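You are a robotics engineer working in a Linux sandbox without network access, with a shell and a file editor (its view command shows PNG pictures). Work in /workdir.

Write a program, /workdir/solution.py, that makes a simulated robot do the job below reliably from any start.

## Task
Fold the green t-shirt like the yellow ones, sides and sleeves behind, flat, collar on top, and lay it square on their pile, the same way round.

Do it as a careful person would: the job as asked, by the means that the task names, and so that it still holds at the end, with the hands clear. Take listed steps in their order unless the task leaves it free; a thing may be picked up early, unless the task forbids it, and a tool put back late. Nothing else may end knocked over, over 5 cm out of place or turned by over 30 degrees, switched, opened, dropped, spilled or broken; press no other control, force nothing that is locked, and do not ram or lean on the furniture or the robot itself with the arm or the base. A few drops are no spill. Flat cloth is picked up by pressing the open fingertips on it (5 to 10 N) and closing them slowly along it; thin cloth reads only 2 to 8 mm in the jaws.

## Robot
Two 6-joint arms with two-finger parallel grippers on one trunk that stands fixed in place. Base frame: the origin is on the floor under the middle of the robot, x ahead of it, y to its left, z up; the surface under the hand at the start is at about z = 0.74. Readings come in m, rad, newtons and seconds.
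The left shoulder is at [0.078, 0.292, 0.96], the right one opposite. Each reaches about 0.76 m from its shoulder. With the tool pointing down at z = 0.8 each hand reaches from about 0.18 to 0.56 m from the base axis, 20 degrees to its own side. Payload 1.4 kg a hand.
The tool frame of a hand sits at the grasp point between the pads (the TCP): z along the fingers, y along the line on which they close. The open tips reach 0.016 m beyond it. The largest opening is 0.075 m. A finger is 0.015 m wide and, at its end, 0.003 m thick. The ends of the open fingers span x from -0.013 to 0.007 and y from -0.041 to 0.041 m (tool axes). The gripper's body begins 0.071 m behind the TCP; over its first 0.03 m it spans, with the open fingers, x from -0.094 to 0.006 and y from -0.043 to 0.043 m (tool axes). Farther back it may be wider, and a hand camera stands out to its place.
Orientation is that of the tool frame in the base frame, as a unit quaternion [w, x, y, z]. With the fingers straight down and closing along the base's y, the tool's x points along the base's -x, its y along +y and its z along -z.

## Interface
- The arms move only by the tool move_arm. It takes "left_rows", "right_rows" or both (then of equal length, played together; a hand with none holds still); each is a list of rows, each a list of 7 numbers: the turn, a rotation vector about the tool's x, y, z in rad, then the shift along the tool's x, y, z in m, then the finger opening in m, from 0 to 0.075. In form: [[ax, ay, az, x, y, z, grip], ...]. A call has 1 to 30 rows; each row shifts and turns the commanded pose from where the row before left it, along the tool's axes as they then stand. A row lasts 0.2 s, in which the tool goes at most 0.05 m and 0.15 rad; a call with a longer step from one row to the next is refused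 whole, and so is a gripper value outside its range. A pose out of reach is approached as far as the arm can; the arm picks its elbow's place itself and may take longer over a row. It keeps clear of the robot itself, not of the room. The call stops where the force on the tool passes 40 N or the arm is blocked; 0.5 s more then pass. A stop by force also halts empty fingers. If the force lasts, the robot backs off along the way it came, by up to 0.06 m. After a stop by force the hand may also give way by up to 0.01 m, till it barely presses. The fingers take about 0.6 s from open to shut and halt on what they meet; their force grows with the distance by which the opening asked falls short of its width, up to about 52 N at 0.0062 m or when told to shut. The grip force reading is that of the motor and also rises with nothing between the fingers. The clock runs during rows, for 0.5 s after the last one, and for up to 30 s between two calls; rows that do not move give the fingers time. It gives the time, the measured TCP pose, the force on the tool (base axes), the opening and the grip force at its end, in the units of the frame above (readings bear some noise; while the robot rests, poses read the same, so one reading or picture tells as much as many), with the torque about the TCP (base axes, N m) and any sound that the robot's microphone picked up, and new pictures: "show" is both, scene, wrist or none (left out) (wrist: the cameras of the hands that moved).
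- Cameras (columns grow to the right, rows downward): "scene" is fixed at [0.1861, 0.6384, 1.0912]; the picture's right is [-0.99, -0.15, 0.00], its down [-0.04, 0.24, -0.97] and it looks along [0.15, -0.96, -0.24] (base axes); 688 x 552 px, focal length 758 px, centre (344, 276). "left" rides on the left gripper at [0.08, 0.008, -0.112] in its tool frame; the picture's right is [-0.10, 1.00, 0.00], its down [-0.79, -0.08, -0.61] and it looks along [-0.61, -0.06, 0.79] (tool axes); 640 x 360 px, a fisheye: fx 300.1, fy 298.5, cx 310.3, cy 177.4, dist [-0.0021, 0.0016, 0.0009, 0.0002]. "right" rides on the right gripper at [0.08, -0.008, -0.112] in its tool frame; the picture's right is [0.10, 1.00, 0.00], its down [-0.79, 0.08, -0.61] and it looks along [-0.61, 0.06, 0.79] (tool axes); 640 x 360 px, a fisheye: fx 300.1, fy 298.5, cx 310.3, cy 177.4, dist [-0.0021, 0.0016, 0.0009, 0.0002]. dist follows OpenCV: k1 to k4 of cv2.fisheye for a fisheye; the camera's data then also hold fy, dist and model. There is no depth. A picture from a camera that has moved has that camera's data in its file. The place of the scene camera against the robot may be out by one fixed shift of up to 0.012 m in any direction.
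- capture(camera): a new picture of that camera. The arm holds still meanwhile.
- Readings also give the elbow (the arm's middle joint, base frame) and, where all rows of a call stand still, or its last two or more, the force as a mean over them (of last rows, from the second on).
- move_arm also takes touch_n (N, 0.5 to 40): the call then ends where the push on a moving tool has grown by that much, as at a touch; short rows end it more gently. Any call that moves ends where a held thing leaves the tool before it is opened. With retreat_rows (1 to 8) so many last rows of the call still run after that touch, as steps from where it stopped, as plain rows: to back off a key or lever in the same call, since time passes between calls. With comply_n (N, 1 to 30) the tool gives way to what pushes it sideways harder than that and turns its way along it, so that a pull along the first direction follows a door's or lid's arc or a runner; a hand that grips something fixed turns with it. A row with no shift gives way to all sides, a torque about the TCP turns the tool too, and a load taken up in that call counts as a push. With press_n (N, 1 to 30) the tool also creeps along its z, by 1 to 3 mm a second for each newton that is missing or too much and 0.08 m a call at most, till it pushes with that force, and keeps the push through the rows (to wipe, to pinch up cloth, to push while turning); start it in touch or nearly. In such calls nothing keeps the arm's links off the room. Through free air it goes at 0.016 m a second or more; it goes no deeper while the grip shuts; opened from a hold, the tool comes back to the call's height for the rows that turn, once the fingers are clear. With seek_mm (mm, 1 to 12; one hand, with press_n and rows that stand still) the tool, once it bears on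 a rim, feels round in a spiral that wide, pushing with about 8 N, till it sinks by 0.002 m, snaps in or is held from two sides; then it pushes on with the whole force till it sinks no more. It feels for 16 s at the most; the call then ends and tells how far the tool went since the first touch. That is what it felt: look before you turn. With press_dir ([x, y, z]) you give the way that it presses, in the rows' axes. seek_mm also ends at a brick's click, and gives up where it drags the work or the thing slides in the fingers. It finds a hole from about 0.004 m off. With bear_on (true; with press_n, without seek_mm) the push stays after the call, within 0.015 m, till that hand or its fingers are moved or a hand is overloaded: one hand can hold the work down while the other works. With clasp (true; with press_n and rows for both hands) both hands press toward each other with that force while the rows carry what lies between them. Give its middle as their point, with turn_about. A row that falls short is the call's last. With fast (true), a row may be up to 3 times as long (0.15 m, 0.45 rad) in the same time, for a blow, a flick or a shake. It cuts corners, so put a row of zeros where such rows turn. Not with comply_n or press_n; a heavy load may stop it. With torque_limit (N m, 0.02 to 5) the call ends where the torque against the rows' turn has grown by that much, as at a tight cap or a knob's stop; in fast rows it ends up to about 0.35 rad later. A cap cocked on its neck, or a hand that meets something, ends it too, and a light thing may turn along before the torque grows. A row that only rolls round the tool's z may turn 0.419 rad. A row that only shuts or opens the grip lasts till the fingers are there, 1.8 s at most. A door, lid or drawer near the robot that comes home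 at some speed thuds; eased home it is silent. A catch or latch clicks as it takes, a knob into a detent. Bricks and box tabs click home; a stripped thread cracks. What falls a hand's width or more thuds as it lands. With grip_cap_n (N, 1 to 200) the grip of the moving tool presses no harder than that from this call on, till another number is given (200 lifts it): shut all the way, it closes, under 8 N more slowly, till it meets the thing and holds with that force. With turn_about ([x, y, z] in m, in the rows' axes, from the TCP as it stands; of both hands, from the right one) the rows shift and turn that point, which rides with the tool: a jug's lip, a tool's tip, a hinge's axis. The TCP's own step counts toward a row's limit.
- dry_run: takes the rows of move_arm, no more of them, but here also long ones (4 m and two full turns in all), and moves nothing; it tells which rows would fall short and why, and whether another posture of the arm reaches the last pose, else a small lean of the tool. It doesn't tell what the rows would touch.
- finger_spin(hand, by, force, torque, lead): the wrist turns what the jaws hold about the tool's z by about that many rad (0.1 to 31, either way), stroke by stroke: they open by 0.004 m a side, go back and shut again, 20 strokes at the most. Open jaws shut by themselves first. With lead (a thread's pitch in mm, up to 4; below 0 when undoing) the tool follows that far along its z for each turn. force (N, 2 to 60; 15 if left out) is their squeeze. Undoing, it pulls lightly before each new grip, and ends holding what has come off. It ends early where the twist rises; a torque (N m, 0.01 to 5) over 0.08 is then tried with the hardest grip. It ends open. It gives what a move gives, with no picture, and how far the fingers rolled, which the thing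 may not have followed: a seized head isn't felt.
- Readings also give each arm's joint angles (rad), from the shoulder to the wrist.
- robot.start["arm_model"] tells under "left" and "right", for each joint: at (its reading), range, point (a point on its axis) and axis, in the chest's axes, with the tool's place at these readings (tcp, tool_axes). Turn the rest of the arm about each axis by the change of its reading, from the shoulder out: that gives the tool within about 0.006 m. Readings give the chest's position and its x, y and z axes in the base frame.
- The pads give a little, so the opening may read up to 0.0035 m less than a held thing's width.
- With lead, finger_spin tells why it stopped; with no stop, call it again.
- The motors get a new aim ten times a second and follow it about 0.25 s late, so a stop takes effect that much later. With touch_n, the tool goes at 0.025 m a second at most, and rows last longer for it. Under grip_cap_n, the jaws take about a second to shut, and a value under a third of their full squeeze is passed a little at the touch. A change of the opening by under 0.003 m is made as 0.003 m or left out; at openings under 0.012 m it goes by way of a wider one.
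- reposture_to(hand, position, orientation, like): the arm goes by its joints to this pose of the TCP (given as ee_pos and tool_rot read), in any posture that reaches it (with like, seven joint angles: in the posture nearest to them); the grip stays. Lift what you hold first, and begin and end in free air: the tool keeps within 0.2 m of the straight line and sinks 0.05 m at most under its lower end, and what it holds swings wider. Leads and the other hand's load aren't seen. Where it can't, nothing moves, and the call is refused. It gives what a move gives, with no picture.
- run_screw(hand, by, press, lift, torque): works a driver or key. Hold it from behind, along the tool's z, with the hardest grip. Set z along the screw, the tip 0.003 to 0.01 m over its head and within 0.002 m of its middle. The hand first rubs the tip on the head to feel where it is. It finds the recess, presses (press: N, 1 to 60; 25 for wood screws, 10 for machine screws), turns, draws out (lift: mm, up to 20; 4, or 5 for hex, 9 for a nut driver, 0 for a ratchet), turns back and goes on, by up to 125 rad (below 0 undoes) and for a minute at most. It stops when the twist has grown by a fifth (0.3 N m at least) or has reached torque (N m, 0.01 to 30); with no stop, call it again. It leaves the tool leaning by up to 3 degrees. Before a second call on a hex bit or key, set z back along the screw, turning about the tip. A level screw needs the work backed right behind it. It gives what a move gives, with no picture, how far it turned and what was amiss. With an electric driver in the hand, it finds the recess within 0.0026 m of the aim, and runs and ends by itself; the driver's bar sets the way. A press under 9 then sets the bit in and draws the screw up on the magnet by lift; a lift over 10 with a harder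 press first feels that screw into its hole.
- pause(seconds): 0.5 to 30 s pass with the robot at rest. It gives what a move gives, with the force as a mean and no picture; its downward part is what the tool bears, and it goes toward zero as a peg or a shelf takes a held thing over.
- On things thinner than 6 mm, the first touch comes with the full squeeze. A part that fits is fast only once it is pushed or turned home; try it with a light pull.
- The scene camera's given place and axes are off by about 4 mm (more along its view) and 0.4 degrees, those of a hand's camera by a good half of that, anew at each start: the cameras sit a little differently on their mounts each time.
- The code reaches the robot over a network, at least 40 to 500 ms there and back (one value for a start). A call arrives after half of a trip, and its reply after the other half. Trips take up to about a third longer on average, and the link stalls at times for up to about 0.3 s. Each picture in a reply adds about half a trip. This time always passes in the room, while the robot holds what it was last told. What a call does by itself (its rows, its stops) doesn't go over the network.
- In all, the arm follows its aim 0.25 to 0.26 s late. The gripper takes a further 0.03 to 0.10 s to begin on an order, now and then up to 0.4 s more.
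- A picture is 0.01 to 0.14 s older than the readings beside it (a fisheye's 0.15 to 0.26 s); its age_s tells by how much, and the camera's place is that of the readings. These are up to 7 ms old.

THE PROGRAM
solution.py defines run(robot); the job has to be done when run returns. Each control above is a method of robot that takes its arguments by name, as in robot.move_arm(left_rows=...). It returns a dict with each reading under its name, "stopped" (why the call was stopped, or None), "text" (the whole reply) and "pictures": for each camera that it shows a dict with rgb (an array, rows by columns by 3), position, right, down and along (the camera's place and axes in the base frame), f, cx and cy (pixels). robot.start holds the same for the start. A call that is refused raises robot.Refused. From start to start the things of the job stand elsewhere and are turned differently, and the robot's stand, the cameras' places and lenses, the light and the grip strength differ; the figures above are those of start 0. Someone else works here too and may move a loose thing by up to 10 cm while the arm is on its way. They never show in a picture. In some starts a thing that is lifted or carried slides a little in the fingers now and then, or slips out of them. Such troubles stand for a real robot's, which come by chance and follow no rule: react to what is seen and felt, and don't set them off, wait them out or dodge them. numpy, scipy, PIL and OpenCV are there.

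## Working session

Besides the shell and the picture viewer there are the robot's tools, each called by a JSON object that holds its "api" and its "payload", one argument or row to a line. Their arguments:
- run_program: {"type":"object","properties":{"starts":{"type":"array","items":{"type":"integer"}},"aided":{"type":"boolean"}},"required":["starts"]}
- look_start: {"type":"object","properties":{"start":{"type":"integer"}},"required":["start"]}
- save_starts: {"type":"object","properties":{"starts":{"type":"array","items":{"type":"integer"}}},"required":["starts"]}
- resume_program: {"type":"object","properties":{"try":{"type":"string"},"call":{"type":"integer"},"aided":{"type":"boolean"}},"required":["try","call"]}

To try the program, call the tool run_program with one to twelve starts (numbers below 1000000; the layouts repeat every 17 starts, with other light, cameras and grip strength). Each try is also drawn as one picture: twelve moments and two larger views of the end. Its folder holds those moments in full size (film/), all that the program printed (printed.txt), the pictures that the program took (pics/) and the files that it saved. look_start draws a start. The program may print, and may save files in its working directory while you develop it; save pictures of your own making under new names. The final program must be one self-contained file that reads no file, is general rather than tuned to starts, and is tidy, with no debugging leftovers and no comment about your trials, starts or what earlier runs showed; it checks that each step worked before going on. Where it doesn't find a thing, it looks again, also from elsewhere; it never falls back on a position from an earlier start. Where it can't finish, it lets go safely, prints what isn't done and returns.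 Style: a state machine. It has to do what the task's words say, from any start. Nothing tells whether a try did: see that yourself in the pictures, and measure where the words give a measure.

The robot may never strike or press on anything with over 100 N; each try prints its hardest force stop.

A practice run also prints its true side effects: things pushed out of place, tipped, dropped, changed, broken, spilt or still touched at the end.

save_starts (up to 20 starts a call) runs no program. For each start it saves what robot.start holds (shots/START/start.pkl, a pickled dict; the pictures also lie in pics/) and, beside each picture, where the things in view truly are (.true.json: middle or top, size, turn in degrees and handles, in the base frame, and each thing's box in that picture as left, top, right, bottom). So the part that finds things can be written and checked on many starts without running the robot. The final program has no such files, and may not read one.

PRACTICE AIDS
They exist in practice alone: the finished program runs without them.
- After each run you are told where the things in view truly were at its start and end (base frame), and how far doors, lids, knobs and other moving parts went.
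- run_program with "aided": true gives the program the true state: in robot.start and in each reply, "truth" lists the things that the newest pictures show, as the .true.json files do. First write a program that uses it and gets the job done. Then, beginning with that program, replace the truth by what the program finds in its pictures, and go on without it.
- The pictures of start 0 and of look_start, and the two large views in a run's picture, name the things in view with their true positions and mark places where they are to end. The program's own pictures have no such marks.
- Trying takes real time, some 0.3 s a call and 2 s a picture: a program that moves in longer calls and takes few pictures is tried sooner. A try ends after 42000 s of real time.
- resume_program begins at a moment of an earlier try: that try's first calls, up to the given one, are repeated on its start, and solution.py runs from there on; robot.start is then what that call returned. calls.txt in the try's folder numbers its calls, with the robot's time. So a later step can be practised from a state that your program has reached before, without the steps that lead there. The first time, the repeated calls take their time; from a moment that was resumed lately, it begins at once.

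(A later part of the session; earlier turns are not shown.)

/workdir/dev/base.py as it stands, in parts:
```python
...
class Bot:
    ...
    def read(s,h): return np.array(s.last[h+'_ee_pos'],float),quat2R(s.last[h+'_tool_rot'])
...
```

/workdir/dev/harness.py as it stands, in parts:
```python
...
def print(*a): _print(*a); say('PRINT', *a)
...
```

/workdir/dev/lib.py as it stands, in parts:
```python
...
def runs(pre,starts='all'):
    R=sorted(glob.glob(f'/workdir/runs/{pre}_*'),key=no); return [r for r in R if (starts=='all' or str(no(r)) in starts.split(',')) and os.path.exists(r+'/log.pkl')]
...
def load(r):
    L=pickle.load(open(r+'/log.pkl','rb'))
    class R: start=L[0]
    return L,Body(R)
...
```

```bash
cd /workdir; cat src/d_job.py; cat dev/harness.py dev/e10.py build.sh
```

```text
# ------------------------------------------------------------------ the job

HALF_WIDTH = 0.085      # of the shirt with its sides folded in
LENGTH = 0.396          # from the hem to the collar's tips
ROLL = 0.01             # height of the rim where the cloth is folded
CORNERS = np.array([[-.5, -.5], [.5, -.5], [.5, .5], [-.5, .5]])
# Where a pinch takes all layers of the folded shirt: u and v as shares of its size, and the outward direction.
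HOLDS = [(-.5, -.5, -135), (-.5, .5, 135), (-.5, 0, 180), (0, -.5, -90), (0, .5, 90), (.22, -.5, -90), (.22, .5, 90)]


class Job:
    """The state machine. Each state does one step, checks it, and returns the next state."""

    apex, hold_v, splay, bite, bite_opening, overhang = 0.16, 0.074, 25, 0.011, 0.034, 0.018
    tow_inside, tow_opening, tow_height, tow_tilt = 0.016, 0.052, 0.11, 25
    square_within = 0.012

    def __init__(self, robot):
        self.hands = Hands(robot)
        self.seen = [View(self.hands, hand, robot.start["pictures"][hand]) for hand in HANDS]
        self.shirt = self.neck = self.bulge = self.pack = self.size = None
        self.spread = ["right", "left"]     # the sides that are not folded in yet
        self.visits = {}

    def run(self):
        # For each state: how often it may be entered, and where to go on when it fails.
        rules = {self.survey: (3, self.survey),
                 self.check_shirt: (12, self.check_shirt),
                 self.centre: (4, self.check_shirt),
                 self.fold_side: (6, self.check_shirt),
                 self.check_strip: (10, self.check_strip),
                 self.tuck: (4, self.check_strip),
                 self.fold_half: (4, self.check_strip),
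                 self.check_pack: (8, self.check_pack),
                 self.tow: (4, self.check_pack),
                 self.check_pile: (8, self.check_pack),
                 self.square: (3, self.check_pile)}
        state = self.survey
        while state is not None:
            most, fallback = rules[state]
            self.visits[state] = self.tried(state) + 1
            if self.tried(state) > most:
                print(f"Not done: the shirt is not folded and square on the pile; the step '{state.__name__}' did not work.")
                break
            try:
                state = state()
            except (Failed, self.hands.robot.Refused) as error:
                print(f"{state.__name__}: {error}")
                state = fallback
                self.hands.let_go()
        self.hands.travel(PARKED, OPEN)

    def tried(self, state):
        return self.visits.get(state, 0)

    @property
    def pile(self):
        return self.hands.pile

    # Looking

    def look_over(self, place):
        """Both hands look down on the table round this place."""
        shift = np.r_[np.clip(place - np.array([0.43, 0]), [-0.08, -0.05], [0.04, 0.05]), 0, 0, 0, 0]
        poses = {hand: [0.43, 0.17, 0.98, -78, 10, -5] if hand in self.spread else [0.43, 0.145, 0.96, -78, 10, 2]
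                 for hand in HANDS}
        self.seen = self.hands.look({hand: mirrored(pose, hand) + shift for hand, pose in poses.items()}, 0.02)
        return self.seen

    def look_round(self, place):
        """The right hand looks down on this place from two opposite sides."""
        out = Spot(*place, bearing(place - self.hands.arms["right"].foot))
        poses = [out.pose(-0.05, -side * 0.03, 0.28, 85 * side, -12 * side, -10) for side in (1, -1)]
        poses.sort(key=lambda pose: abs(pose[3] - self.hands.here("right", out.heading)[3]))
        self.seen = [self.hands.look({"right": pose}, OPEN)[0] for pose in poses]
        return self.seen

    def set_pile(self, views):
        pile = find_pile(views)
        if pile is None:
            raise Failed("the pile is not in sight")
        self.hands.pile = pile

    def set_pack(self, near, level):
        pack, size = find_pack(self.look_round(near), near, level + ROLL)
        if pack is None:
            raise Failed("the folded shirt is not in sight")
        self.pack, self.size = pack, size

    def outline(self):
        """The shirt's outline with the sides folded so far."""
        low, high = (SIDE[side] * (1 if side in self.spread else HALF_WIDTH) for side in ("right", "left"))
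        return np.clip(SHIRT, [-1, low], [1, high])

    def locate(self):
        """Look again where the shirt lies."""
        views, outline = self.look_over(self.shirt.world([0.2, 0])), self.outline()
        rough, score = search(views, "green", CLOTH, outline, self.shirt.heading + np.arange(-30, 31, 3))
        if score < 0.4:
            raise Failed("the green shirt is not in sight")
        self.shirt = fit_part(rim_points(views, CLOTH), rough, outline, [0.2, 0], 0.3)

    def work_spot(self):
        """Where both hands reach all of the shirt and it is clear of the pile."""
        rim = blend(SHIRT, 60)
        for y in np.arange(0.008, 0.1, 0.008):
            spot = Spot(0.25, y, -1)
            if self.pile.distance(np.c_[spot.world(rim), [TABLE] * len(rim)]).min() > 0.022:
                break
        return spot.moved(0, -0.012) if self.spread == ["left"] else spot

    def off_centre(self):
        hem, collar = self.work_spot().local(self.shirt.world([[0, 0], [LENGTH, 0]]))
        slack = 1 + 0.3 * self.tried(self.centre) + 0.5 * (2 - len(self.spread))
        return max(abs(hem[0]) / 0.018, abs(hem[1]) / 0.025, abs(collar[1]) / 0.035) > slack

    # States

    def survey(self):
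        """Find the shirt and the pile; each new try looks from elsewhere."""
        aside = [(0, 0), (0.07, 0.08), (-0.04, -0.08)][self.tried(self.survey) - 1]
        views = self.seen + self.hands.look({"left": [0.37 + aside[0], 0.06 + aside[1], 0.96, -10, 0, 0],
                                             "right": [0.33 + aside[0], -0.40 + aside[1], 1.0, -5, 0, 0]}, OPEN)
        rough, score = search(views, "yellow", PILE_RIM, FOLDED)
        if score < 0.2:
            raise Failed("the pile is not in sight")
        pile_views = self.look_round(rough.origin)
        self.shirt = find_shirt(views + self.look_over(np.add([0.43, 0], aside)))
        if self.shirt is None:
            raise Failed("the green shirt is not in sight")
        self.set_pile(pile_views)
        return self.centre if self.off_centre() else self.fold_side

    def check_shirt(self):
        self.locate()
        return self.centre if self.off_centre() else self.fold_side if self.spread else self.check_strip

    def centre(self):
        """Slide the shirt to the work spot, pressing where it is drawn rather than pushed."""
        shirt, goal = self.shirt, self.work_spot()
        cloth = np.mgrid[0.02:0.38:0.04, -0.14:0.15:0.04].reshape(2, -1).T
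        moves = shirt.local(goal.world(cloth)) - cloth
        moves /= np.linalg.norm(moves, axis=1, keepdims=True) + 0.01

        def pushing(u):
            offsets = cloth - np.c_[0 * cloth[:, 0] + u, 0.115 * np.sign(cloth[:, 1])]
            return (np.linalg.norm(offsets, axis=1) + (offsets * moves).sum(1)).sum()

        def way(hand, u):
            k, v = SIDE[hand], 0.115 if hand in self.spread else 0.062
            first, last = (spot.pose(u, k * v, 0, -45 * k) for spot in (shirt, goal))
            return blend([first, last + 0.1 * (last - first)], 7)

        choices = [{hand: way(hand, u) for hand in HANDS} for u in sorted((0.05, 0.13, 0.22, 0.3), key=pushing)]
        self.hands.slide(self.hands.best_plan(choices, [[25, 1, 20]] * 2), 6, 0.045)
        self.shirt = goal
        return self.check_shirt

    def fold_side(self):
        """Fold one side onto the back: its own hand takes the cuff, the other one the hem's corner."""
        side = self.spread[0]
        k, other, points = SIDE[side], OTHER[side], rim_points(self.seen, CLOTH)
        sleeve = fit_part(points, self.shirt, SHIRT, [0.285, k * 0.21], 0.07)
        hem = fit_part(points, self.shirt, SHIRT, [0.02, k * 0.14], 0.07)
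        edges = {side: sleeve.moved(0.283, k * 0.2275, k * 121), other: hem.moved(0.024, k * 0.1505, k * 90)}
        cuff = arc(edges[side].pose(-0.007, 0, 0, -90 * k, 0, 5), self.shirt.pose(0.29, -k * 0.018, 0.02, -20 * k, 0, 10), 0.1)
        choices = [{side: cuff, other: arc(edges[other].pose(-0.007, 0, 0, (about - 90) * k),
                                           hem.pose(0.024, k * 0.047, 0.016, about * k, tilt * k), 0.038)}
                   for about, tilt in ((0, 15), (165, -15))]
        paths = self.hands.pinch(self.hands.best_plan(choices, [LEVEL, LOOSE, LOOSE]), edges, 0.028)
        self.spread.pop(0)
        self.lay_over({hand: paths[hand] for hand in (other, side)}, self.shirt.axes @ [0, -k])
        return self.check_shirt if self.spread else self.check_strip

    def lay_over(self, paths, onward):
        """Carry a flap over and let it go. If that is cut short, the hands that still hold finish one by one."""
        hands, wipe = self.hands, np.r_[0.03 * onward, 0.016]
        if hands.carry(paths):
            hands.release({hand: wipe for hand in paths})
            return
        for hand, path in sorted(paths.items(), key=lambda item: hands.holds(item[0])):
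            if hands.holds(hand):
                done = np.linalg.norm(path[:-1, :3] - hands.pose(hand)[:3], axis=1).argmin()
                rest = blend(np.vstack([hands.here(hand, path[done, 3]), path[done + 1:]]), len(path))
                hands.carry(hands.plan({hand: rest}, [FIXED, LOOSE, LOOSE])[0])
            hands.release({hand: wipe})
            hands.travel({hand: PARKED[hand]})

    def check_strip(self):
        """With both sides folded in, nothing may stand out sideways."""
        self.locate()
        self.neck = fit_part(rim_points(self.seen, CLOTH), self.shirt, SHIRT, [0.39, 0], 0.065)
        local = np.vstack([points[SIDE[view.hand] * points[:, 1] > 0] for view in self.seen
                           for points in [self.shirt.local(rim_points([view], TABLE + ROLL))]])
        local = local[(abs(local - [0.2, 0]) < [0.24, 0.27]).all(1)]
        if len(local) < 20:
            raise Failed("the green shirt is not in sight")
        self.bulge = local[np.argsort(abs(local[:, 1]))[-3]]
        if abs(self.bulge[1]) > HALF_WIDTH + 0.028 and self.tried(self.tuck) < 4:
            return self.tuck
        return self.centre if self.off_centre() else self.fold_half

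    def tuck(self):
        """Fold in what still stands out."""
        u, v = self.bulge
        hand = "left" if v > 0 else "right"
        k, u = SIDE[hand], max(u, 0.028) if u < 0.2 else u - 0.012
        edge = self.shirt.moved(u, v, 90 * k)
        edge = onto_rim(rim_points(self.seen, CLOTH), edge, 0.01, 0.04) or edge
        beyond = abs(self.shirt.local(edge.origin)[1]) - HALF_WIDTH
        path = arc(edge.pose(-0.007, 0, 0, -90 * k),
                   self.shirt.pose(u, k * min(HALF_WIDTH + 0.03 - beyond, 0.055), 0.018, 0, 15 * k), 0.65 * beyond)
        self.hands.go({OTHER[hand]: PARKED[OTHER[hand]]})
        paths = self.hands.best_plan([{hand: path}], [LEVEL, LOOSE, LOOSE])
        self.lay_over(self.hands.pinch(paths, {hand: edge}, 0.028), -edge.axes[:, 0])
        return self.check_strip

    def fold_half(self):
        """Take the shoulders and lay them on the hem, which brings the front and the collar to the top."""
        hands = self.hands
        hem = fit_part(rim_points(self.seen, CLOTH + 0.003), self.shirt, self.outline(), [0.02, 0], 0.13)
        edges = {hand: self.neck.moved(0.3854 - 0.418 * (self.hold_v - 0.064), k * self.hold_v, k * self.splay) for hand, k in SIDE.items()}
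        wishes = {}
        for hand, k in SIDE.items():
            first = edges[hand].pose(-self.bite, 0, 0, -90 * k, 0, 20)
            u, v = self.neck.local(edges[hand].world([-self.bite - self.bite_opening / 2, 0]))
            last = hem.pose(LENGTH - u - self.overhang, self.neck.local(first[:2])[1], 0.03, -95 * k, 20 * k, 25)
            wishes[hand] = first + np.outer(blend([0, 0.07, 0.26, 0.5, 0.77, 1], 16), last - first)
            wishes[hand][:, 2] += self.apex * blend([0, 0.4, 0.76, 0.88, 0.52, 0], 16)
        paths = hands.pinch(hands.best_plan([wishes], [LEVEL, LOOSE, LOOSE]), edges, self.bite_opening, CLOTH + 0.001)
        if not hands.carry(paths, 0.028):
            done = np.linalg.norm(paths["right"][:, :3] - hands.pose("right")[:3], axis=1).argmin()
            if done < 12:
                hands.follow({hand: raised(path[done::-1], 0.008) for hand, path in paths.items()})
                hands.release({hand: np.r_[self.neck.axes @ [0.02, 0], 0.016] for hand in HANDS})
                raise Failed("the shoulders did not get over, and were laid back")
            hands.follow({hand: path[done:] for hand, path in paths.items()})
        hands.release({hand: np.r_[hem.axes @ [-0.032, 0.01 * k], 0.016] for hand, k in SIDE.items()}, 0.024)
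        self.pack = hem.moved(0.08, 0, 180)
        return self.check_pack

    def check_pack(self):
        """Look where the pile and the folded shirt are now."""
        self.hands.go({"left": PARKED["left"]})
        if not self.tried(self.tow):
            self.set_pile(self.look_round(self.pile.origin))
        self.set_pack(self.pack.origin, TABLE)
        return self.check_pile if np.linalg.norm(self.pile.local(self.pack.origin)) < 0.07 else self.tow

    def tow(self):
        """Draw the folded shirt by a corner of its fold round in a curve and up onto the pile."""
        hands, pack, pile = self.hands, self.pack, self.pile
        corner = onto_corner(rim_points(self.seen, TABLE + ROLL), pack.moved(*-self.size / 2, -135), 0.04, 0.06)
        if corner is None:
            raise Failed("the folded shirt's corner is not in sight")
        wish = corner.pose(-self.tow_inside, -0.008, 0, 75, 0, 8)
        paths = hands.best_plan([{"right": wish[None]}], [LEVEL])
        (aim,) = hands.pinch(paths, {"right": corner}, self.tow_opening, TABLE + ROLL, corner=True)["right"]
        start = hands.here("right")
        held = pack.local((wish + start - aim)[:2] - 0.01 * corner.axes[:, 0])
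        turning = wrapped(pile.heading - pack.heading + 90) - 90
        first = Spot(*start[:2], pack.heading + bearing(held))
        last = Spot(*pile.world(held), first.heading + turning)
        places, headings, heights = tow_path(first, last, pile, hands.arms["right"].foot, self.tow_height)
        count = len(places)
        wish = np.c_[places, TABLE + heights, start[3] + headings - headings[0] + blend([0, 12, 12, 12, 12], count),
                     self.tow_tilt * blend([0, 0.4, 1, 1, 1], count), [8] * count]
        wish[0] = start
        paths, _ = hands.plan({"right": wish}, [FIXED] + [[10, 20, 20]] * 6)
        arrived = hands.carry(paths, 0.022)
        if arrived:
            hands.catch_up("right", paths["right"][-1])
        done = np.linalg.norm(places - hands.pose("right")[:2], axis=1).argmin()
        towed = Spot(*places[done], headings[done])
        self.pack = towed.moved(-np.linalg.norm(held), 0, -bearing(held))
        hands.release({"right": np.r_[towed.axes @ [0.04, 0], 0.012]}, 0.035)
        return self.check_pile if arrived else self.check_pack

    def check_pile(self):
        """The shirt has to lie square on the pile, the same way round, and be of its size."""
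        self.set_pack(self.pile.origin, PILE_TOP)
        self.hands.pile = follow_pile(self.seen, self.pile)
        corners = self.pile.local(self.pack.world(CORNERS * self.size))
        if abs(corners - CORNERS * self.size).max() > self.square_within and self.tried(self.square) < 3 and self.pulls():
            return self.square
        off = abs(corners - CORNERS * [Pile.length, Pile.width]).max()
        print("Done: the folded shirt lies square on the pile." if off < 0.025 else
              "Not done: the folded shirt lies on the pile, but not square with it.",
              f"It measures {100 * self.size[1]:.1f} by {100 * self.size[0]:.1f} cm; its edges are up to {100 * off:.1f} cm off the pile's.")
        return None

    def pulls(self):
        """Holds on the rim, each with the pull there that would help to square the shirt; the best comes first."""
        gyration, found = 0.075, []
        needed = np.r_[self.pack.local(self.pile.origin), gyration * np.radians(wrapped(self.pile.heading - self.pack.heading))]
        for u, v, outward in HOLDS:
            edge = self.pack.moved(*self.size * [u, v], outward)
            effect = np.vstack([np.eye(2), self.size[::-1] * [-v, u] / gyration])
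            ways = np.radians(outward + np.arange(-50, 51, 10))
            motions = np.c_[np.cos(ways), np.sin(ways)] @ effect.T
            motions /= np.linalg.norm(motions, axis=1, keepdims=True)
            motion = max(motions, key=needed.dot)
            if motion @ needed > 0.7 * np.linalg.norm(needed):
                found.append((motion @ needed, edge, self.pack.axes @ (motion @ needed * motion @ effect), outward % 90 != 0))
        return [pull[1:] for pull in sorted(found, key=lambda pull: -pull[0])]

    def square(self):
        """Pinch the folded shirt's rim and draw it into line with the pile."""
        for edge, pull, corner in self.pulls():
            choices = []
            for side in (1, -1):
                first = edge.pose(-0.018, 0, Pile.height + 0.008, 90 * side)
                last = raised(first, 0.012) + np.r_[pull - 0.01 * edge.axes[:, 0], 0, 0, 10 * side, 0]
                choices.append({"right": arc(first, last, 0.01, 5)})
            try:
                paths = self.hands.best_plan(choices, [LEVEL, [5, 15, 15]])
            except Failed:
                continue
            paths = self.hands.pinch(paths, {"right": edge}, 0.05, PILE_TOP + ROLL, corner)
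            if self.hands.carry(paths, 0.012):
                self.hands.catch_up("right", paths["right"][-1])
            self.hands.release({"right": np.r_[0.04 * edge.axes[:, 0], 0.012]}, 0.035)
            return self.check_pile
        raise Failed("the hand does not reach the shirt's rim")


def run(robot):
    Job(robot).run()

# ---------------------------------------------------------------- development harness
import os as _os, pickle as _pickle, time as _time, sys as _sys
np.set_printoptions(precision=3, suppress=True, linewidth=200)
_out = None
def say(*a):
    global _out
    if _out is None: _out = open('say.txt', 'w')
    _print(*a, file=_out, flush=True)
_print = print
def print(*a): _print(*a); say('PRINT', *a)
def start_no(): return int(_os.getcwd().split('start')[-1].split('_')[0])
def run_no(): return int(_os.getcwd().split('/')[-1].split('_')[0])
def truth(r, name):
    t = r.get('truth')
    if isinstance(t, dict): t = t.get('things')
    return [x for x in (t or []) if name in x['name']]
def mm(a): return str((np.asarray(a) * 1000).round().astype(int).tolist()).replace(' ', '')
Spot.__repr__ = lambda s: f'<{s.origin[0]:.3f},{s.origin[1]:.3f},{s.heading:.1f}>'
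JOB = [None]
def tag():
    f, names = _sys._getframe(1), []
    while f: names.append(f.f_code.co_name); f = f.f_back
    names = [n for n in names[::-1] if hasattr(Job, n) or hasattr(Hands, n)]
    names = [n for n in names if n not in ('run', 'call', 'play', 'follow', 'travel', 'look', 'locate', 'look_over', 'look_round', 'lay_over', '__init__')]
    names = [n for i, n in enumerate(names) if i == 0 or n != names[i - 1]]
    if names and JOB[0] and hasattr(JOB[0], names[0]): names[0] += str(JOB[0].tried(getattr(JOB[0], names[0])))
    return '.'.join(names)
class Spy:
    def __init__(s, robot):
        s.r = robot; s.start = robot.start; s.Refused = robot.Refused; s.log = []; s.t0 = _time.time(); s.body = None; s.last = robot.start; s.told = ''
        s.keep(robot.start, 'start')
    def keep(s, r, t=None):
        d = {k: v for k, v in r.items() if k != 'text'}; d['tag'] = t or tag(); d.setdefault('pictures', None)
        if s.body:
            d['error'] = {h: a.error.copy() for h, a in s.body.arms.items()}
            d['job'] = {k: [*v.origin.tolist(), v.heading] for k, v in dict(vars(JOB[0]), pile=JOB[0].pile).items() if isinstance(v, Spot)}
        s.log.append(d)
    def move_arm(s, **kw):
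        t = tag(); j = JOB[0]
        told = f'  KNOW shirt {j.shirt} neck {j.neck} pack {j.pack} pile {j.pile} bulge {getattr(j,"bulge",None)}'
        if told != s.told: say(told); s.told = told
        if any(t.endswith(e) for e in PICTURES): kw.setdefault('show', 'both' if t.endswith('carry') else 'wrist')
        r = s.r.move_arm(**kw); s.last = r; s.keep(r, t)
        n = len(kw.get('left_rows') or kw['right_rows'])
        msg = f"{len(s.log)-1} {t} n={n} t={r['time']:.1f} rt={_time.time()-s.t0:.0f}"
        old = s.body.reply; s.body.reply = r
        for h in HANDS:
            if kw.get(h + '_rows'):
                p = s.body.pose(h); dp = s.body.reading(h)[0] - s.body.arms[h].place
                msg += f" | {h[0]} {mm(p*[1,1,1,.001,.001,.001])} d{mm(dp)} F{mm(np.array(r[h+'_wrist_force'])/1000)} w={r[h+'_gripper_width']*1000:.1f}/{r[h+'_grasp_force']:.0f}"
        s.body.reply = old
        say(msg)
        short = [k[:20] + ': ' + str(r[k]) for k in r if 'out of reach' in k]
        if r['stopped'] or short: say('  STOP', t, r['stopped'], short)
        g = truth(r, 'green')
        if g and r.get('pictures') and t.startswith('check'):
            y = [y for y in truth(r, 'yellow') if y['centre'][2] > .76]; g = g[0]
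            S = Spot(*y[0]['centre'][:2], y[0]['yaw'] + 90) if 'pile' in t and y else j.pack or j.shirt
            for key in ('own_corners', 'corners'):
                P = np.array(g[key] + [g['neck']]); say('  RES', t, S, g['top_z'], key[:3], mm(np.c_[S.local(P), P[:, 2] - TABLE]))
        if t.endswith('views') and t.startswith('check'): s.save()
        return r
    def capture(s, camera):
        r = s.r.capture(camera=camera); d = dict(s.last); d.update(r); s.keep(d); return r
    def __getattr__(s, k): return getattr(s.r, k)
    def save(s): _pickle.dump(s.log, open('log.pkl', 'wb'))
PICTURES = ['pinch.press', 'pinch.still', 'carry']
def run(robot):
    spy = Spy(robot); job = JOB[0] = Trial(spy); spy.body = job.hands
    try: job.run()
    finally: spy.save()
class Trial(Job):
    def __init__(s,robot):
        super().__init__(robot); v=start_no()//17%12
        s.tow_height=[.09,.11,.13,.15][v%4]; s.tow_tilt=[12,25,40][v//4]
        s.apex=[.15,.175][v%2]
        s.hold_v,s.splay,s.bite,s.bite_opening=[(.074,25,.011,.034),(.068,25,.009,.03),(.072,15,.010,.032)][v%3]
        s.square_within=.009
        h=s.hands; f=h.carry
        def carry(paths,step=.025):
            n=len(next(iter(paths.values())))
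            cuts={16:[0,9,13,15],25:[0,10,15,18,21,24]}.get(n,[0,n-1])
            return all(f({k:p[a:c+1] for k,p in paths.items()},step) for a,c in zip(cuts,cuts[1:]))
        h.carry=carry
#!/bin/bash
cd /workdir; if [ -z "$1" ]; then cat src/[a-d]_*.py > solution.py; else cat src/[a-d]_*.py dev/harness.py dev/$1.py > solution.py; fi
```

```bash
cd /workdir/dev; cat e11.py; echo ----; cat res.py; echo ----; cat c14.py; echo ---; cat lib.py; ls ../runs | tail -30
```

```text
class Trial(Job):
    def run(s):
        h=s.hands; P={k:mirrored([.3,.24,.74,-60,0,30],k)[None]+[0,.05,0,0,0,0] for k in HANDS}
        h.hover(P,CLOTH,.034); h.press({k:p[0] for k,p in P.items()},CLOTH+.004,7); h.still(HANDS,[0.0]); h.rise(HANDS)
----
from lib import *
# usage: res.py RUN [starts]: truth of green + yellows in the ORIGINAL pile frame at each check_pile
mm=lambda a:str((np.asarray(a)*1000).round().astype(int).tolist()).replace(' ','')
for r in runs(*sys.argv[1:3]):
    L,b=load(r); print(no(r),'layout',no(r)%17,'v',no(r)//17%12)
    for h in HANDS: b.arms[h].error=L[-1]['error'][h]
    y=[t for d in L for t in truth(d,'yellow') if t['centre'][2]>.76][0]; Q=Spot(*y['centre'][:2],y['yaw']+90); done=set()
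    for i,d in enumerate(L):
        g=truth(d,'green')
        if re.fullmatch('(tow|square)..release.still',d['tag']): b.reply=d; print('   hand',mm(Q.local(b.pose('right'))),mm(b.pose('right')[2]-TABLE),'pile est',mm(Q.local(d['job']['pile'])))
        if re.fullmatch('check_pile..views',d['tag']) and g and d['tag'] not in done:
            done.add(d['tag']); g=g[0]; c=Q.local(np.array(g['corners'])); c=c[np.argsort(np.arctan2(c[:,1],c[:,0]))]; ys=sorted(truth(d,'yellow'),key=lambda t:-t['centre'][2])
            e=([x for x in L[i+3:i+4]] or [d])[0]['job']['pack']
            print('  ',d['tag'][:11],mm(c),'neck',mm(Q.local(g['neck'])),'hem',mm(Q.local(np.mean(g['own_corners'][:2],0))),'a%.0f/%.0f'%(bearing(c[1]+c[2]-c[0]-c[3]),bearing(c[3]-c[0])-90),'top',mm(g['top_z']-.781),'est',mm(Q.local(e)),round(wrapped(e[2]-Q.heading)),'Y',*[mm(Q.local(t['centre']))+'%+d'%(t['yaw']-y['yaw']) for t in ys])
----
from lib import *
from PIL import Image
# usage: c14.py RUN starts cols tagregex...: top views of look_round pairs with find_pack box, pile outline and truth corners
ims=[]; res=.00105; N=280
for r in runs(sys.argv[1],sys.argv[2]):
    L,b=load(r)
    for tag in sys.argv[4:]:
        C=[d for d in L if re.fullmatch(tag+'.views',d['tag'])][-2:]
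        if len(C)<2: ims.append(np.zeros((N,N,3),np.uint8)); continue
        V=[view(b,d,'right',L[-1]['error']) for d in C]; d=C[-1]; onp='pile' in d['tag']; z=TABLE+.010+.041*onp
        S,size=find_pack(V,np.array(d['job']['pile' if onp else 'pack'][:2]),z)
        Q=Pile(*d['job']['pile']); F=Q if onp or S is None else S
        P=F.world(np.dstack(np.mgrid[N//2:-N//2:-1,N//2:-N//2:-1])*res); P=np.dstack([P,P[...,0]*0+z]); im=np.zeros((N,N,3),np.uint8); best=np.full((N,N),-9.)
        for v in V:
            uv=v.pixels(P).astype(np.float32); i=cv2.remap(v.picture['rgb'],uv[...,0],uv[...,1],cv2.INTER_CUBIC)
            sc=cv2.remap(v.clear.astype(np.uint8),uv[...,0],uv[...,1],cv2.INTER_NEAREST)-np.linalg.norm(P-v.camera()[0],axis=-1); m=sc>best; im[m]=i[m]; best[m]=sc[m]
        im=(255*(im/255)**.75).astype(np.uint8); px=lambda q:(N//2-F.local(q)[:,::-1]/res).astype(np.int32)
        B=np.array([[-1,-1],[1,-1],[1,1],[-1,1]])/2
        if onp: cv2.polylines(im,[px(follow_pile(V,Q).world(B*[.199,.18]))],True,(255,120,0))
        if S is not None:
            cv2.polylines(im,[px(S.world(B*size))],True,(0,0,255)); cv2.putText(im,f'{size[0]*1000:.0f}x{size[1]*1000:.0f} {wrapped(S.heading-Q.heading*onp):.0f}',(2,N-4),0,.42,(0,0,160),1)
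        cv2.putText(im,f'{no(r)} {d["tag"][:-6]}',(2,12),0,0.42,(255,0,255),1); ims.append(im)
cols=int(sys.argv[3]); ims+=[ims[0]*0]*(-len(ims)%cols)
Image.fromarray(np.vstack([np.hstack(ims[i:i+cols]) for i in range(0,len(ims),cols)])).save(os.environ.get('O','v')+'.png')
---
import sys,glob,re,pickle,os
exec(open('/workdir/src/a_motion.py').read()); exec(open('/workdir/src/b_camera.py').read())
np.set_printoptions(precision=3,suppress=True,linewidth=170)
def runs(pre,starts='all'):
    R=sorted(glob.glob(f'/workdir/runs/{pre}_*'),key=no); return [r for r in R if (starts=='all' or str(no(r)) in starts.split(',')) and os.path.exists(r+'/log.pkl')]
def no(r): return int(re.findall(r'start(\d+)',r)[0])
def load(r):
    L=pickle.load(open(r+'/log.pkl','rb'))
    class R: start=L[0]
    return L,Body(R)
def view(b,d,h,err=None):
    b.reply=d
    if err is not None: b.arms[h].error=err[h]
    return View(b,h,d['pictures'][h])
def views(L,b,tag,hands=HANDS):
    out=[]
    for h in hands:
        c=[d for d in L if re.fullmatch(tag,d['tag']) and d['pictures'] and h in d['pictures']]
        if c: out.append(view(b,c[-1],h,L[-1]['error']))
    return out
def truth(r,name):
    t=r.get('truth')
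    if isinstance(t,dict): t=t.get('things')
    return [x for x in (t or []) if name in x['name']]
def shirt_truth(t):
    c=np.array(t['own_corners']+[t['neck']])[:,:2]
    M=np.array([[0,-.1507],[0,.1507],[.306,.2303],[.306,-.2303],[.385,0]])
    a=M-M.mean(0); b=c-c.mean(0); ang=np.arctan2((a[:,0]*b[:,1]-a[:,1]*b[:,0]).sum(),(a*b).sum())
    return Spot(*c.mean(0),np.degrees(ang)).moved(*-M.mean(0))
010_start2214
010_start2228
011_start2202
012_start2202
013_start2202
014_start3060
014_start3079
014_start3097
014_start3115
014_start3133
014_start3152
014_start3170
014_start3188
014_start3206
014_start3224
014_start3244
014_start3263
015_start14
016_start4083
016_start4113
016_start4125
016_start4145
016_start4158
016_start4172
016_start4191
016_start4205
016_start4232
016_start4245
016_start4265
016_start4268
```

```bash
cd /workdir/dev; OMP_NUM_THREADS=1 python res.py 016
```

```text
4083 layout 3 v 0
   hand [-72,-77] 60 pile est [6,8]
   hand [5,80] 62 pile est [1,12]
   hand [-75,-74] 63 pile est [-9,4]
   hand [-5,85] 62 pile est [-9,18]
4113 layout 16 v 1
   hand [-83,-83] 56 pile est [-1,-6]
   hand [39,-81] 59 pile est [1,-7]
   hand [45,75] 61 pile est [1,-5]
   hand [39,-90] 57 pile est [1,-5]
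4125 layout 11 v 2
   hand [-76,-36] 60 pile est [2,6]
   hand [-116,11] 62 pile est [-47,11]
   hand [40,78] 59 pile est [4,11]
   hand [48,-62] 60 pile est [3,5]
4145 layout 14 v 3
   hand [-66,-52] 62 pile est [6,-7]
   hand [4,-86] 60 pile est [-2,-10]
   hand [-52,-11] 64 pile est [-4,-9]
   hand [38,-93] 63 pile est [-4,-9]
4158 layout 10 v 4
   hand [-71,-55] 59 pile est [0,-1]
   hand [38,-67] 59 pile est [0,-3]
   hand [38,-71] 58 pile est [0,-3]
4172 layout 7 v 5
   hand [-92,-68] 56 pile est [-5,3]
   hand [36,-60] 58 pile est [-5,3]
4191 layout 9 v 6
   hand [-96,-65] 57 pile est [-10,0]
   hand [19,-64] 58 pile est [-10,0]
   hand [-3,90] 64 pile est [-9,6]
   hand [27,-57] 59 pile est [-9,6]
4205 layout 6 v 7
   hand [-77,-57] 57 pile est [3,0]
   hand [40,-60] 59 pile est [3,0]
   hand [48,71] 61 pile est [3,8]
   hand [-2,-65] 60 pile est [2,-3]
4232 layout 16 v 8
   hand [-79,-74] 61 pile est [1,-17]
   hand [53,-77] 66 pile est [1,-17]
   hand [-78,-87] 62 pile est [-14,-29]
   hand [-5,60] 62 pile est [-14,-18]
4245 layout 12 v 9
   hand [-83,-63] 56 pile est [-1,4]
   hand [168,-82] 59 pile est [-1,4]
   hand [-106,-35] 61 pile est [-5,6]
   hand [45,118] 63 pile est [-14,64]
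4265 layout 15 v 10
   hand [-83,-64] 57 pile est [0,2]
   hand [38,-61] 58 pile est [0,2]
4268 layout 1 v 11
   hand [-67,-56] 57 pile est [5,3]
```

```bash
cd /workdir/dev; OMP_NUM_THREADS=1 python - <<'E'
from lib import *
L,b=load(runs('016','4158')[0])
for i,d in enumerate(L):
    t=d.get('truth')
    if isinstance(t,dict): t=t.get('things')
    print(i,d['tag'],list(d['pictures'] or []),[x['name'] for x in (t or [])])
E
ls ../runs/016_start4158; cat ../runs/016_start4158/printed.txt
```

```text
0 start ['scene', 'right', 'left'] ['green t-shirt', 'folded yellow t-shirt', 'folded yellow t-shirt']
1 survey1.go [] ['green t-shirt', 'folded yellow t-shirt', 'folded yellow t-shirt']
2 survey1.views ['right', 'left'] ['green t-shirt', 'folded yellow t-shirt', 'folded yellow t-shirt']
3 survey1.go [] ['green t-shirt', 'folded yellow t-shirt', 'folded yellow t-shirt']
4 survey1.views ['right'] ['green t-shirt', 'folded yellow t-shirt', 'folded yellow t-shirt']
5 survey1.go [] ['green t-shirt', 'folded yellow t-shirt', 'folded yellow t-shirt']
6 survey1.views ['right'] ['green t-shirt', 'folded yellow t-shirt', 'folded yellow t-shirt']
7 survey1.go [] ['green t-shirt', 'folded yellow t-shirt', 'folded yellow t-shirt']
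8 survey1.views ['right', 'left'] ['green t-shirt', 'folded yellow t-shirt', 'folded yellow t-shirt']
9 centre1.slide.hover.go [] ['green t-shirt', 'folded yellow t-shirt', 'folded yellow t-shirt']
10 centre1.slide.views ['right', 'left'] ['green t-shirt', 'folded yellow t-shirt', 'folded yellow t-shirt']
11 centre1.slide.press [] ['green t-shirt', 'folded yellow t-shirt', 'folded yellow t-shirt']
12 centre1.slide.press [] ['green t-shirt', 'folded yellow t-shirt', 'folded yellow t-shirt']
13 centre1.slide [] ['green t-shirt', 'folded yellow t-shirt', 'folded yellow t-shirt']
14 centre1.slide.rise [] ['green t-shirt', 'folded yellow t-shirt', 'folded yellow t-shirt']
15 check_shirt1.go [] ['green t-shirt', 'folded yellow t-shirt', 'folded yellow t-shirt']
16 check_shirt1.views ['right', 'left'] ['green t-shirt', 'folded yellow t-shirt', 'folded yellow t-shirt']
17 fold_side1.pinch.hover.go [] ['green t-shirt', 'folded yellow t-shirt', 'folded yellow t-shirt']
18 fold_side1.pinch.views ['right', 'left'] ['green t-shirt', 'folded yellow t-shirt', 'folded yellow t-shirt']
19 fold_side1.pinch.press ['right', 'left'] ['green t-shirt', 'folded yellow t-shirt', 'folded yellow t-shirt']
20 fold_side1.pinch.press ['right', 'left'] ['green t-shirt', 'folded yellow t-shirt', 'folded yellow t-shirt']
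21 fold_side1.pinch.still ['right', 'left'] ['green t-shirt', 'folded yellow t-shirt', 'folded yellow t-shirt']
22 fold_side1.carry ['scene', 'right', 'left'] ['green t-shirt', 'folded yellow t-shirt', 'folded yellow t-shirt']
23 fold_side1.release.still [] ['green t-shirt', 'folded yellow t-shirt', 'folded yellow t-shirt']
24 fold_side1.release [] ['green t-shirt', 'folded yellow t-shirt', 'folded yellow t-shirt']
25 check_shirt2.go [] ['green t-shirt', 'folded yellow t-shirt', 'folded yellow t-shirt']
26 check_shirt2.views ['right', 'left'] ['green t-shirt', 'folded yellow t-shirt', 'folded yellow t-shirt']
27 fold_side2.pinch.hover.go [] ['green t-shirt']
28 fold_side2.pinch.views ['right', 'left'] ['green t-shirt']
29 fold_side2.pinch.press ['right', 'left'] ['green t-shirt']
30 fold_side2.pinch.press ['right', 'left'] ['green t-shirt']
31 fold_side2.pinch.still ['right', 'left'] ['green t-shirt']
32 fold_side2.carry ['scene', 'right', 'left'] ['green t-shirt', 'folded yellow t-shirt', 'folded yellow t-shirt']
33 fold_side2.release.still [] ['green t-shirt', 'folded yellow t-shirt', 'folded yellow t-shirt']
34 fold_side2.release [] ['green t-shirt', 'folded yellow t-shirt', 'folded yellow t-shirt']
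35 check_strip1.go [] ['green t-shirt', 'folded yellow t-shirt', 'folded yellow t-shirt']
36 check_strip1.views ['right', 'left'] ['green t-shirt', 'folded yellow t-shirt', 'folded yellow t-shirt']
37 fold_half1.pinch.hover.go [] ['green t-shirt', 'folded yellow t-shirt', 'folded yellow t-shirt']
38 fold_half1.pinch.views ['right', 'left'] ['green t-shirt', 'folded yellow t-shirt', 'folded yellow t-shirt']
39 fold_half1.pinch.press ['right', 'left'] ['green t-shirt', 'folded yellow t-shirt', 'folded yellow t-shirt']
40 fold_half1.pinch.press ['right', 'left'] ['green t-shirt', 'folded yellow t-shirt', 'folded yellow t-shirt']
41 fold_half1.pinch.still ['right', 'left'] ['green t-shirt', 'folded yellow t-shirt', 'folded yellow t-shirt']
42 fold_half1.carry ['scene', 'right', 'left'] ['green t-shirt', 'folded yellow t-shirt', 'folded yellow t-shirt']
43 fold_half1.carry ['scene', 'right', 'left'] ['green t-shirt', 'folded yellow t-shirt', 'folded yellow t-shirt']
44 fold_half1.carry ['scene', 'right', 'left'] ['green t-shirt', 'folded yellow t-shirt', 'folded yellow t-shirt']
45 fold_half1.release.still [] ['green t-shirt', 'folded yellow t-shirt', 'folded yellow t-shirt']
46 fold_half1.release [] ['green t-shirt', 'folded yellow t-shirt', 'folded yellow t-shirt']
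47 check_pack1.go [] ['green t-shirt', 'folded yellow t-shirt', 'folded yellow t-shirt']
48 check_pack1.go [] ['green t-shirt', 'folded yellow t-shirt', 'folded yellow t-shirt']
49 check_pack1.views ['right'] ['green t-shirt', 'folded yellow t-shirt', 'folded yellow t-shirt']
50 check_pack1.go [] ['green t-shirt', 'folded yellow t-shirt', 'folded yellow t-shirt']
51 check_pack1.views ['right'] ['green t-shirt', 'folded yellow t-shirt', 'folded yellow t-shirt']
52 check_pack1.set_pack.go [] ['green t-shirt', 'folded yellow t-shirt', 'folded yellow t-shirt']
53 check_pack1.set_pack.views ['right'] ['green t-shirt', 'folded yellow t-shirt', 'folded yellow t-shirt']
54 check_pack1.set_pack.go [] ['green t-shirt', 'folded yellow t-shirt', 'folded yellow t-shirt']
55 check_pack1.set_pack.views ['right'] ['green t-shirt', 'folded yellow t-shirt', 'folded yellow t-shirt']
56 tow1.pinch.hover.go [] ['green t-shirt', 'folded yellow t-shirt', 'folded yellow t-shirt']
57 tow1.pinch.views ['right'] ['green t-shirt', 'folded yellow t-shirt', 'folded yellow t-shirt']
58 tow1.pinch.press ['right'] ['green t-shirt', 'folded yellow t-shirt', 'folded yellow t-shirt']
59 tow1.pinch.press ['right'] ['green t-shirt', 'folded yellow t-shirt', 'folded yellow t-shirt']
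60 tow1.pinch.still ['right'] ['green t-shirt', 'folded yellow t-shirt', 'folded yellow t-shirt']
61 tow1.carry ['scene', 'right'] ['green t-shirt', 'folded yellow t-shirt', 'folded yellow t-shirt']
62 tow1.carry ['scene', 'right'] ['green t-shirt', 'folded yellow t-shirt', 'folded yellow t-shirt']
63 tow1.carry ['scene', 'right'] ['green t-shirt', 'folded yellow t-shirt', 'folded yellow t-shirt']
64 tow1.carry ['scene', 'right'] ['green t-shirt', 'folded yellow t-shirt', 'folded yellow t-shirt']
65 tow1.carry ['scene', 'right'] ['green t-shirt', 'folded yellow t-shirt', 'folded yellow t-shirt']
66 tow1.catch_up [] ['green t-shirt', 'folded yellow t-shirt', 'folded yellow t-shirt']
67 tow1.release.still [] ['green t-shirt', 'folded yellow t-shirt', 'folded yellow t-shirt']
68 tow1.release [] ['green t-shirt', 'folded yellow t-shirt', 'folded yellow t-shirt']
69 check_pile1.set_pack.go [] ['green t-shirt', 'folded yellow t-shirt', 'folded yellow t-shirt']
70 check_pile1.set_pack.views ['right'] ['green t-shirt', 'folded yellow t-shirt', 'folded yellow t-shirt']
71 check_pile1.set_pack.go [] ['green t-shirt', 'folded yellow t-shirt', 'folded yellow t-shirt']
72 check_pile1.set_pack.views ['right'] ['green t-shirt', 'folded yellow t-shirt', 'folded yellow t-shirt']
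73 square1.pinch.hover.go [] ['green t-shirt', 'folded yellow t-shirt', 'folded yellow t-shirt']
74 square1.pinch.views ['right'] ['green t-shirt', 'folded yellow t-shirt', 'folded yellow t-shirt']
75 square1.pinch.press ['right'] ['green t-shirt', 'folded yellow t-shirt', 'folded yellow t-shirt']
76 square1.pinch.press ['right'] ['green t-shirt', 'folded yellow t-shirt', 'folded yellow t-shirt']
77 square1.pinch.still ['right'] ['green t-shirt', 'folded yellow t-shirt', 'folded yellow t-shirt']
78 square1.carry ['scene', 'right'] ['green t-shirt', 'folded yellow t-shirt', 'folded yellow t-shirt']
79 square1.release.still [] ['green t-shirt', 'folded yellow t-shirt', 'folded yellow t-shirt']
80 square1.release [] ['green t-shirt', 'folded yellow t-shirt', 'folded yellow t-shirt']
81 check_pile2.set_pack.go [] ['green t-shirt', 'folded yellow t-shirt', 'folded yellow t-shirt']
82 check_pile2.set_pack.views ['right'] ['green t-shirt', 'folded yellow t-shirt', 'folded yellow t-shirt']
83 check_pile2.set_pack.go [] ['green t-shirt', 'folded yellow t-shirt', 'folded yellow t-shirt']
84 check_pile2.set_pack.views ['right'] ['green t-shirt', 'folded yellow t-shirt', 'folded yellow t-shirt']
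85 square2.pinch.hover.go [] ['green t-shirt', 'folded yellow t-shirt', 'folded yellow t-shirt']
86 square2.pinch.views ['right'] ['green t-shirt', 'folded yellow t-shirt', 'folded yellow t-shirt']
87 square2.pinch.press ['right'] ['green t-shirt', 'folded yellow t-shirt', 'folded yellow t-shirt']
88 square2.pinch.press ['right'] ['green t-shirt', 'folded yellow t-shirt', 'folded yellow t-shirt']
89 square2.pinch.still ['right'] ['green t-shirt', 'folded yellow t-shirt', 'folded yellow t-shirt']
90 square2.carry ['scene', 'right'] ['green t-shirt', 'folded yellow t-shirt', 'folded yellow t-shirt']
91 square2.release.still [] ['green t-shirt', 'folded yellow t-shirt', 'folded yellow t-shirt']
92 square2.release [] ['green t-shirt', 'folded yellow t-shirt', 'folded yellow t-shirt']
93 check_pile3.set_pack.go [] ['green t-shirt', 'folded yellow t-shirt', 'folded yellow t-shirt']
94 check_pile3.set_pack.views ['right'] ['green t-shirt', 'folded yellow t-shirt', 'folded yellow t-shirt']
95 check_pile3.set_pack.go [] ['green t-shirt', 'folded yellow t-shirt', 'folded yellow t-shirt']
96 check_pile3.set_pack.views ['right'] ['green t-shirt', 'folded yellow t-shirt', 'folded yellow t-shirt']
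97  [] ['green t-shirt', 'folded yellow t-shirt', 'folded yellow t-shirt']
calls.txt
film
film.png
log.pkl
pics
printed.txt
say.txt
solution.py
Done: the folded shirt lies square on the pile. It measures 20.0 by 19.2 cm; its edges are up to 1.4 cm off the pile's.
```

```bash
cd /workdir/dev; OMP_NUM_THREADS=1 python c14.py 016 all 6 check_pack1 check_pile1 'check_pile.'
```

```text
(no output)
```

```bash
cd /workdir/dev; python - <<'E'
s=open('lib.py').read()
s=s.replace("    class R: start=L[0]\n","    for d in L: d['tag']=d['tag'].replace('.set_pack','')\n    class R: start=L[0]\n")
open('lib.py','w').write(s)
E
OMP_NUM_THREADS=1 python res.py 016 & OMP_NUM_THREADS=1 python c14.py 016 all 6 check_pack1 check_pile1 'check_pile.'; wait
```

```text
4083 layout 3 v 0
   hand [-72,-77] 60 pile est [6,8]
   check_pile1 [[-84,-99],[86,-83],[80,87],[-104,81]] neck [77,14] hem [75,0] a4/6 top 40 est [-4,10] 7 Y [-9,-9]+1 [6,8]-3
   hand [5,80] 62 pile est [1,12]
   check_pile2 [[-82,-89],[86,-83],[63,106],[-94,88]] neck [86,18] hem [76,2] a4/4 top 40 est [2,13] 2 Y [-9,-9]+1 [6,8]-3
   hand [-75,-74] 63 pile est [-9,4]
   check_pile3 [[-102,-98],[65,-101],[74,76],[-104,81]] neck [70,-5] hem [63,-15] a-1/1 top 39 est [-11,1] -2 Y [-9,-9]+1 [6,8]-3
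   hand [-5,85] 62 pile est [-9,18]
   check_pile4 [[-68,-101],[65,-100],[74,86],[-101,86]] neck [76,20] hem [64,-13] a0/10 top 53 est [-6,11] 1 Y [-9,-9]+1 [6,8]-3
4113 layout 16 v 1
   hand [-83,-83] 56 pile est [-1,-6]
   check_pile1 [[-92,-81],[88,-46],[26,126],[-128,83]] neck [69,43] hem [54,34] a13/13 top 40 est [-19,23] 11 Y [0,0]+0 [5,4]-3
   hand [39,-81] 59 pile est [1,-7]
   check_pile2 [[-95,-84],[86,-98],[42,110],[-102,84]] neck [80,-12] hem [53,15] a2/2 top 55 est [-10,-4] 4 Y [0,0]+0 [5,4]-3
   hand [45,75] 61 pile est [1,-5]
   check_pile3 [[-96,-82],[85,-93],[51,109],[-96,87]] neck [86,-5] hem [62,25] a2/0 top 49 est [-7,2] 4 Y [0,0]+0 [5,4]-3
   hand [39,-90] 57 pile est [1,-5]
   check_pile4 [[-95,-82],[75,-111],[54,100],[-90,86]] neck [88,-22] hem [63,21] a-3/-1 top 56 est [-8,-4] 93 Y [0,0]+0 [5,4]-3
4125 layout 11 v 2
   hand [-76,-36] 60 pile est [2,6]
   check_pile1 [[-93,-60],[68,-89],[89,73],[-80,73]] neck [82,-9] hem [58,11] a-5/-5 top 41 est [-4,13] -9 Y [0,0]+0 [-1,4]-3
   hand [-116,11] 62 pile est [-47,11]
   check_pile2 [[-122,-80],[34,-91],[36,78],[-135,59]] neck [40,-1] hem [22,15] a1/5 top 33 est [-45,0] 5 Y [0,0]+0 [-1,4]-3
   hand [40,78] 59 pile est [4,11]
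   check_pile3 [[-119,-16],[40,-77],[94,96],[-83,118]] neck [75,20] hem [54,18] a-14/-15 top 34 est [-14,37] -14 Y [0,0]+0 [-1,4]-3
   hand [48,-62] 60 pile est [3,5]
   check_pile4 [[-101,-29],[76,-103],[123,64],[-68,109]] neck [106,-16] hem [56,14] a-18/-13 top 33 est [12,19] -16 Y [0,0]+0 [-1,4]-3
4145 layout 14 v 3
   hand [-66,-52] 62 pile est [6,-7]
   check_pile1 [[-99,-52],[65,-92],[82,103],[-76,114]] neck [90,0] hem [67,27] a-9/-8 top 49 est [-1,13] -10 Y [0,0]+0 [1,3]-2
   hand [4,-86] 60 pile est [-2,-10]
   check_pile2 [[-87,-57],[87,-101],[71,105],[-83,95]] neck [99,-4] hem [68,29] a-6/-2 top 54 est [7,-4] 0 Y [0,0]+0 [1,3]-2
   hand [-52,-11] 64 pile est [-4,-9]
   check_pile3 [[-100,-60],[66,-106],[57,101],[-92,95]] neck [81,-10] hem [51,25] a-7/-3 top 53 est [-9,-7] -2 Y [0,0]+0 [1,3]-2
   hand [38,-93] 63 pile est [-4,-9]
   check_pile4 [[-99,-57],[74,-113],[56,104],[-93,91]] neck [87,-17] hem [52,26] a-8/-2 top 53 est [-3,-8] -2 Y [0,1]+1 [2,3]-2
4158 layout 10 v 4
   hand [-71,-55] 59 pile est [0,-1]
   check_pile1 [[-89,-66],[78,-80],[81,96],[-102,84]] neck [79,5] hem [77,8] a-0/5 top 36 est [-7,7] 2 Y [0,0]+0 [2,3]-3
   hand [38,-67] 59 pile est [0,-3]
   check_pile2 [[-79,-76],[82,-85],[81,96],[-95,80]] neck [82,-9] hem [78,6] a1/6 top 37 est [-3,4] 2 Y [0,0]+0 [2,3]-3
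   hand [38,-71] 58 pile est [0,-3]
   check_pile3 [[-80,-78],[77,-102],[81,96],[-84,79]] neck [80,-23] hem [78,4] a-1/1 top 37 est [-4,-3] 2 Y [0,0]+0 [2,3]-3
4172 layout 7 v 5
   hand [-92,-68] 56 pile est [-5,3]
   check_pile1 [[-99,-72],[76,-91],[75,108],[-109,98]] neck [87,8] hem [51,27] a-2/3 top 32 est [-13,9] 1 Y [0,0]+0 [5,6]-2
   hand [36,-60] 58 pile est [-5,3]
   check_pile2 [[-93,-70],[88,-90],[76,95],[-104,90]] neck [95,-9] hem [51,27] a-2/4 top 37 est [-8,1] 0 Y [0,-1]+0 [5,6]-2
4191 layout 9 v 6
   hand [-96,-65] 57 pile est [-10,0]
   check_pile1 [[-109,-73],[63,-39],[17,130],[-132,88]] neck [59,39] hem [31,33] a13/8 top 27 est [-46,32] 9 Y [0,0]+0 [5,9]-3
   hand [19,-64] 58 pile est [-10,0]
   check_pile2 [[-87,-110],[82,-86],[33,98],[-119,55]] neck [79,-4] hem [48,-2] a12/11 top 50 est [-28,-6] 11 Y [0,0]+0 [5,9]-3
   hand [-3,90] 64 pile est [-9,6]
   check_pile3 [[-94,-77],[82,-84],[71,111],[-80,93]] neck [94,-2] hem [64,3] a2/-5 top 41 est [-13,15] -1 Y [0,0]+0 [5,9]-3
   hand [27,-57] 59 pile est [-9,6]
   check_pile4 [[-84,-94],[84,-94],[70,101],[-82,76]] neck [99,-15] hem [68,-1] a4/-1 top 41 est [-7,4] 3 Y [0,-1]+0 [5,9]-3
4205 layout 6 v 7
   hand [-77,-57] 57 pile est [3,0]
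   check_pile1 [[-102,-69],[64,-83],[64,109],[-89,76]] neck [74,7] hem [57,-10] a3/-5 top 40 est [-15,8] 4 Y [0,0]+0 [3,5]-3
   hand [40,-60] 59 pile est [3,0]
   check_pile2 [[-92,-71],[80,-84],[67,101],[-90,66]] neck [83,-7] hem [57,-10] a4/-1 top 42 est [-8,-1] 5 Y [0,0]+0 [3,5]-3
   hand [48,71] 61 pile est [3,8]
   check_pile3 [[-91,-70],[81,-85],[91,101],[-73,84]] neck [98,-3] hem [58,-10] a0/-7 top 39 est [3,9] -2 Y [0,0]+0 [3,5]-3
   hand [-2,-65] 60 pile est [2,-3]
   check_pile4 [[-92,-72],[75,-105],[87,92],[-78,69]] neck [97,-23] hem [58,-10] a-2/-6 top 41 est [6,3] 83 Y [0,0]+0 [3,5]-3
4232 layout 16 v 8
   hand [-79,-74] 61 pile est [1,-17]
   check_pile1 [[-98,-80],[79,-81],[71,89],[-111,72]] neck [80,-10] hem [52,12] a3/5 top 33 est [-12,-12] 0 Y [-11,-9]+1 [-6,-3]-2
   hand [53,-77] 66 pile est [1,-17]
   check_pile2 [[-78,-90],[94,-87],[73,85],[-97,68]] neck [90,-13] hem [54,11] a3/7 top 44 est [1,-20] 4 Y [-11,-9]+1 [-6,-3]-2
   hand [-78,-87] 62 pile est [-14,-29]
   check_pile3 [[-94,-98],[75,-102],[60,72],[-115,62]] neck [76,-29] hem [39,-1] a1/7 top 40 est [-16,-32] 4 Y [-11,-9]+1 [-6,-3]-2
   hand [-5,60] 62 pile est [-14,-18]
   check_pile4 [[-99,-84],[76,-92],[74,95],[-97,83]] neck [83,-13] hem [49,6] a1/-1 top 34 est [-12,-16] -3 Y [-11,-9]+1 [-6,-3]-2
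4245 layout 12 v 9
   hand [-83,-63] 56 pile est [-1,4]
   check_pile1 [[-84,-76],[71,-69],[64,114],[-104,92]] neck [83,14] hem [65,39] a5/7 top 31 est [-11,21] 95 Y [0,0]+0 [6,9]-2
   hand [168,-82] 59 pile est [-1,4]
   check_pile2 [[-2,-67],[132,-148],[219,-61],[115,53]] neck [169,-139] hem [168,-110] a-39/-44 top 26 est [102,-52] 49 Y [0,0]+0 [6,9]-2
   hand [-106,-35] 61 pile est [-5,6]
   check_pile3 [[-92,-115],[73,-61],[7,73],[-146,13]] neck [-32,-115] hem [-4,-92] a20/23 top 39 est [-43,-26] 19 Y [-38,40]-15 [5,9]-3
   hand [45,118] 63 pile est [-14,64]
   check_pile4 [[-56,-64],[125,5],[67,147],[-91,93]] neck [22,-55] hem [41,-34] a20/12 top 31 est [7,36] -72 Y [-38,40]-15 [5,9]-3
4265 layout 15 v 10
   hand [-83,-64] 57 pile est [0,2]
   check_pile1 [[-107,-65],[57,-74],[70,114],[-104,107]] neck [69,27] hem [63,39] a-0/-1 top 33 est [-20,21] 1 Y [0,0]+0 [1,2]-3
   hand [38,-61] 58 pile est [0,2]
   check_pile2 [[-91,-73],[74,-92],[69,113],[-91,95]] neck [85,0] hem [66,31] a-0/0 top 43 est [-4,6] 1 Y [0,0]+0 [1,2]-3
4268 layout 1 v 11
   hand [-67,-56] 57 pile est [5,3]
   check_pile1 [[-85,-88],[89,-73],[72,101],[-113,79]] neck [88,16] hem [54,29] a6/9 top 31 est [-7,7] 8 Y [-8,-9]+5 [-3,0]+2
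```

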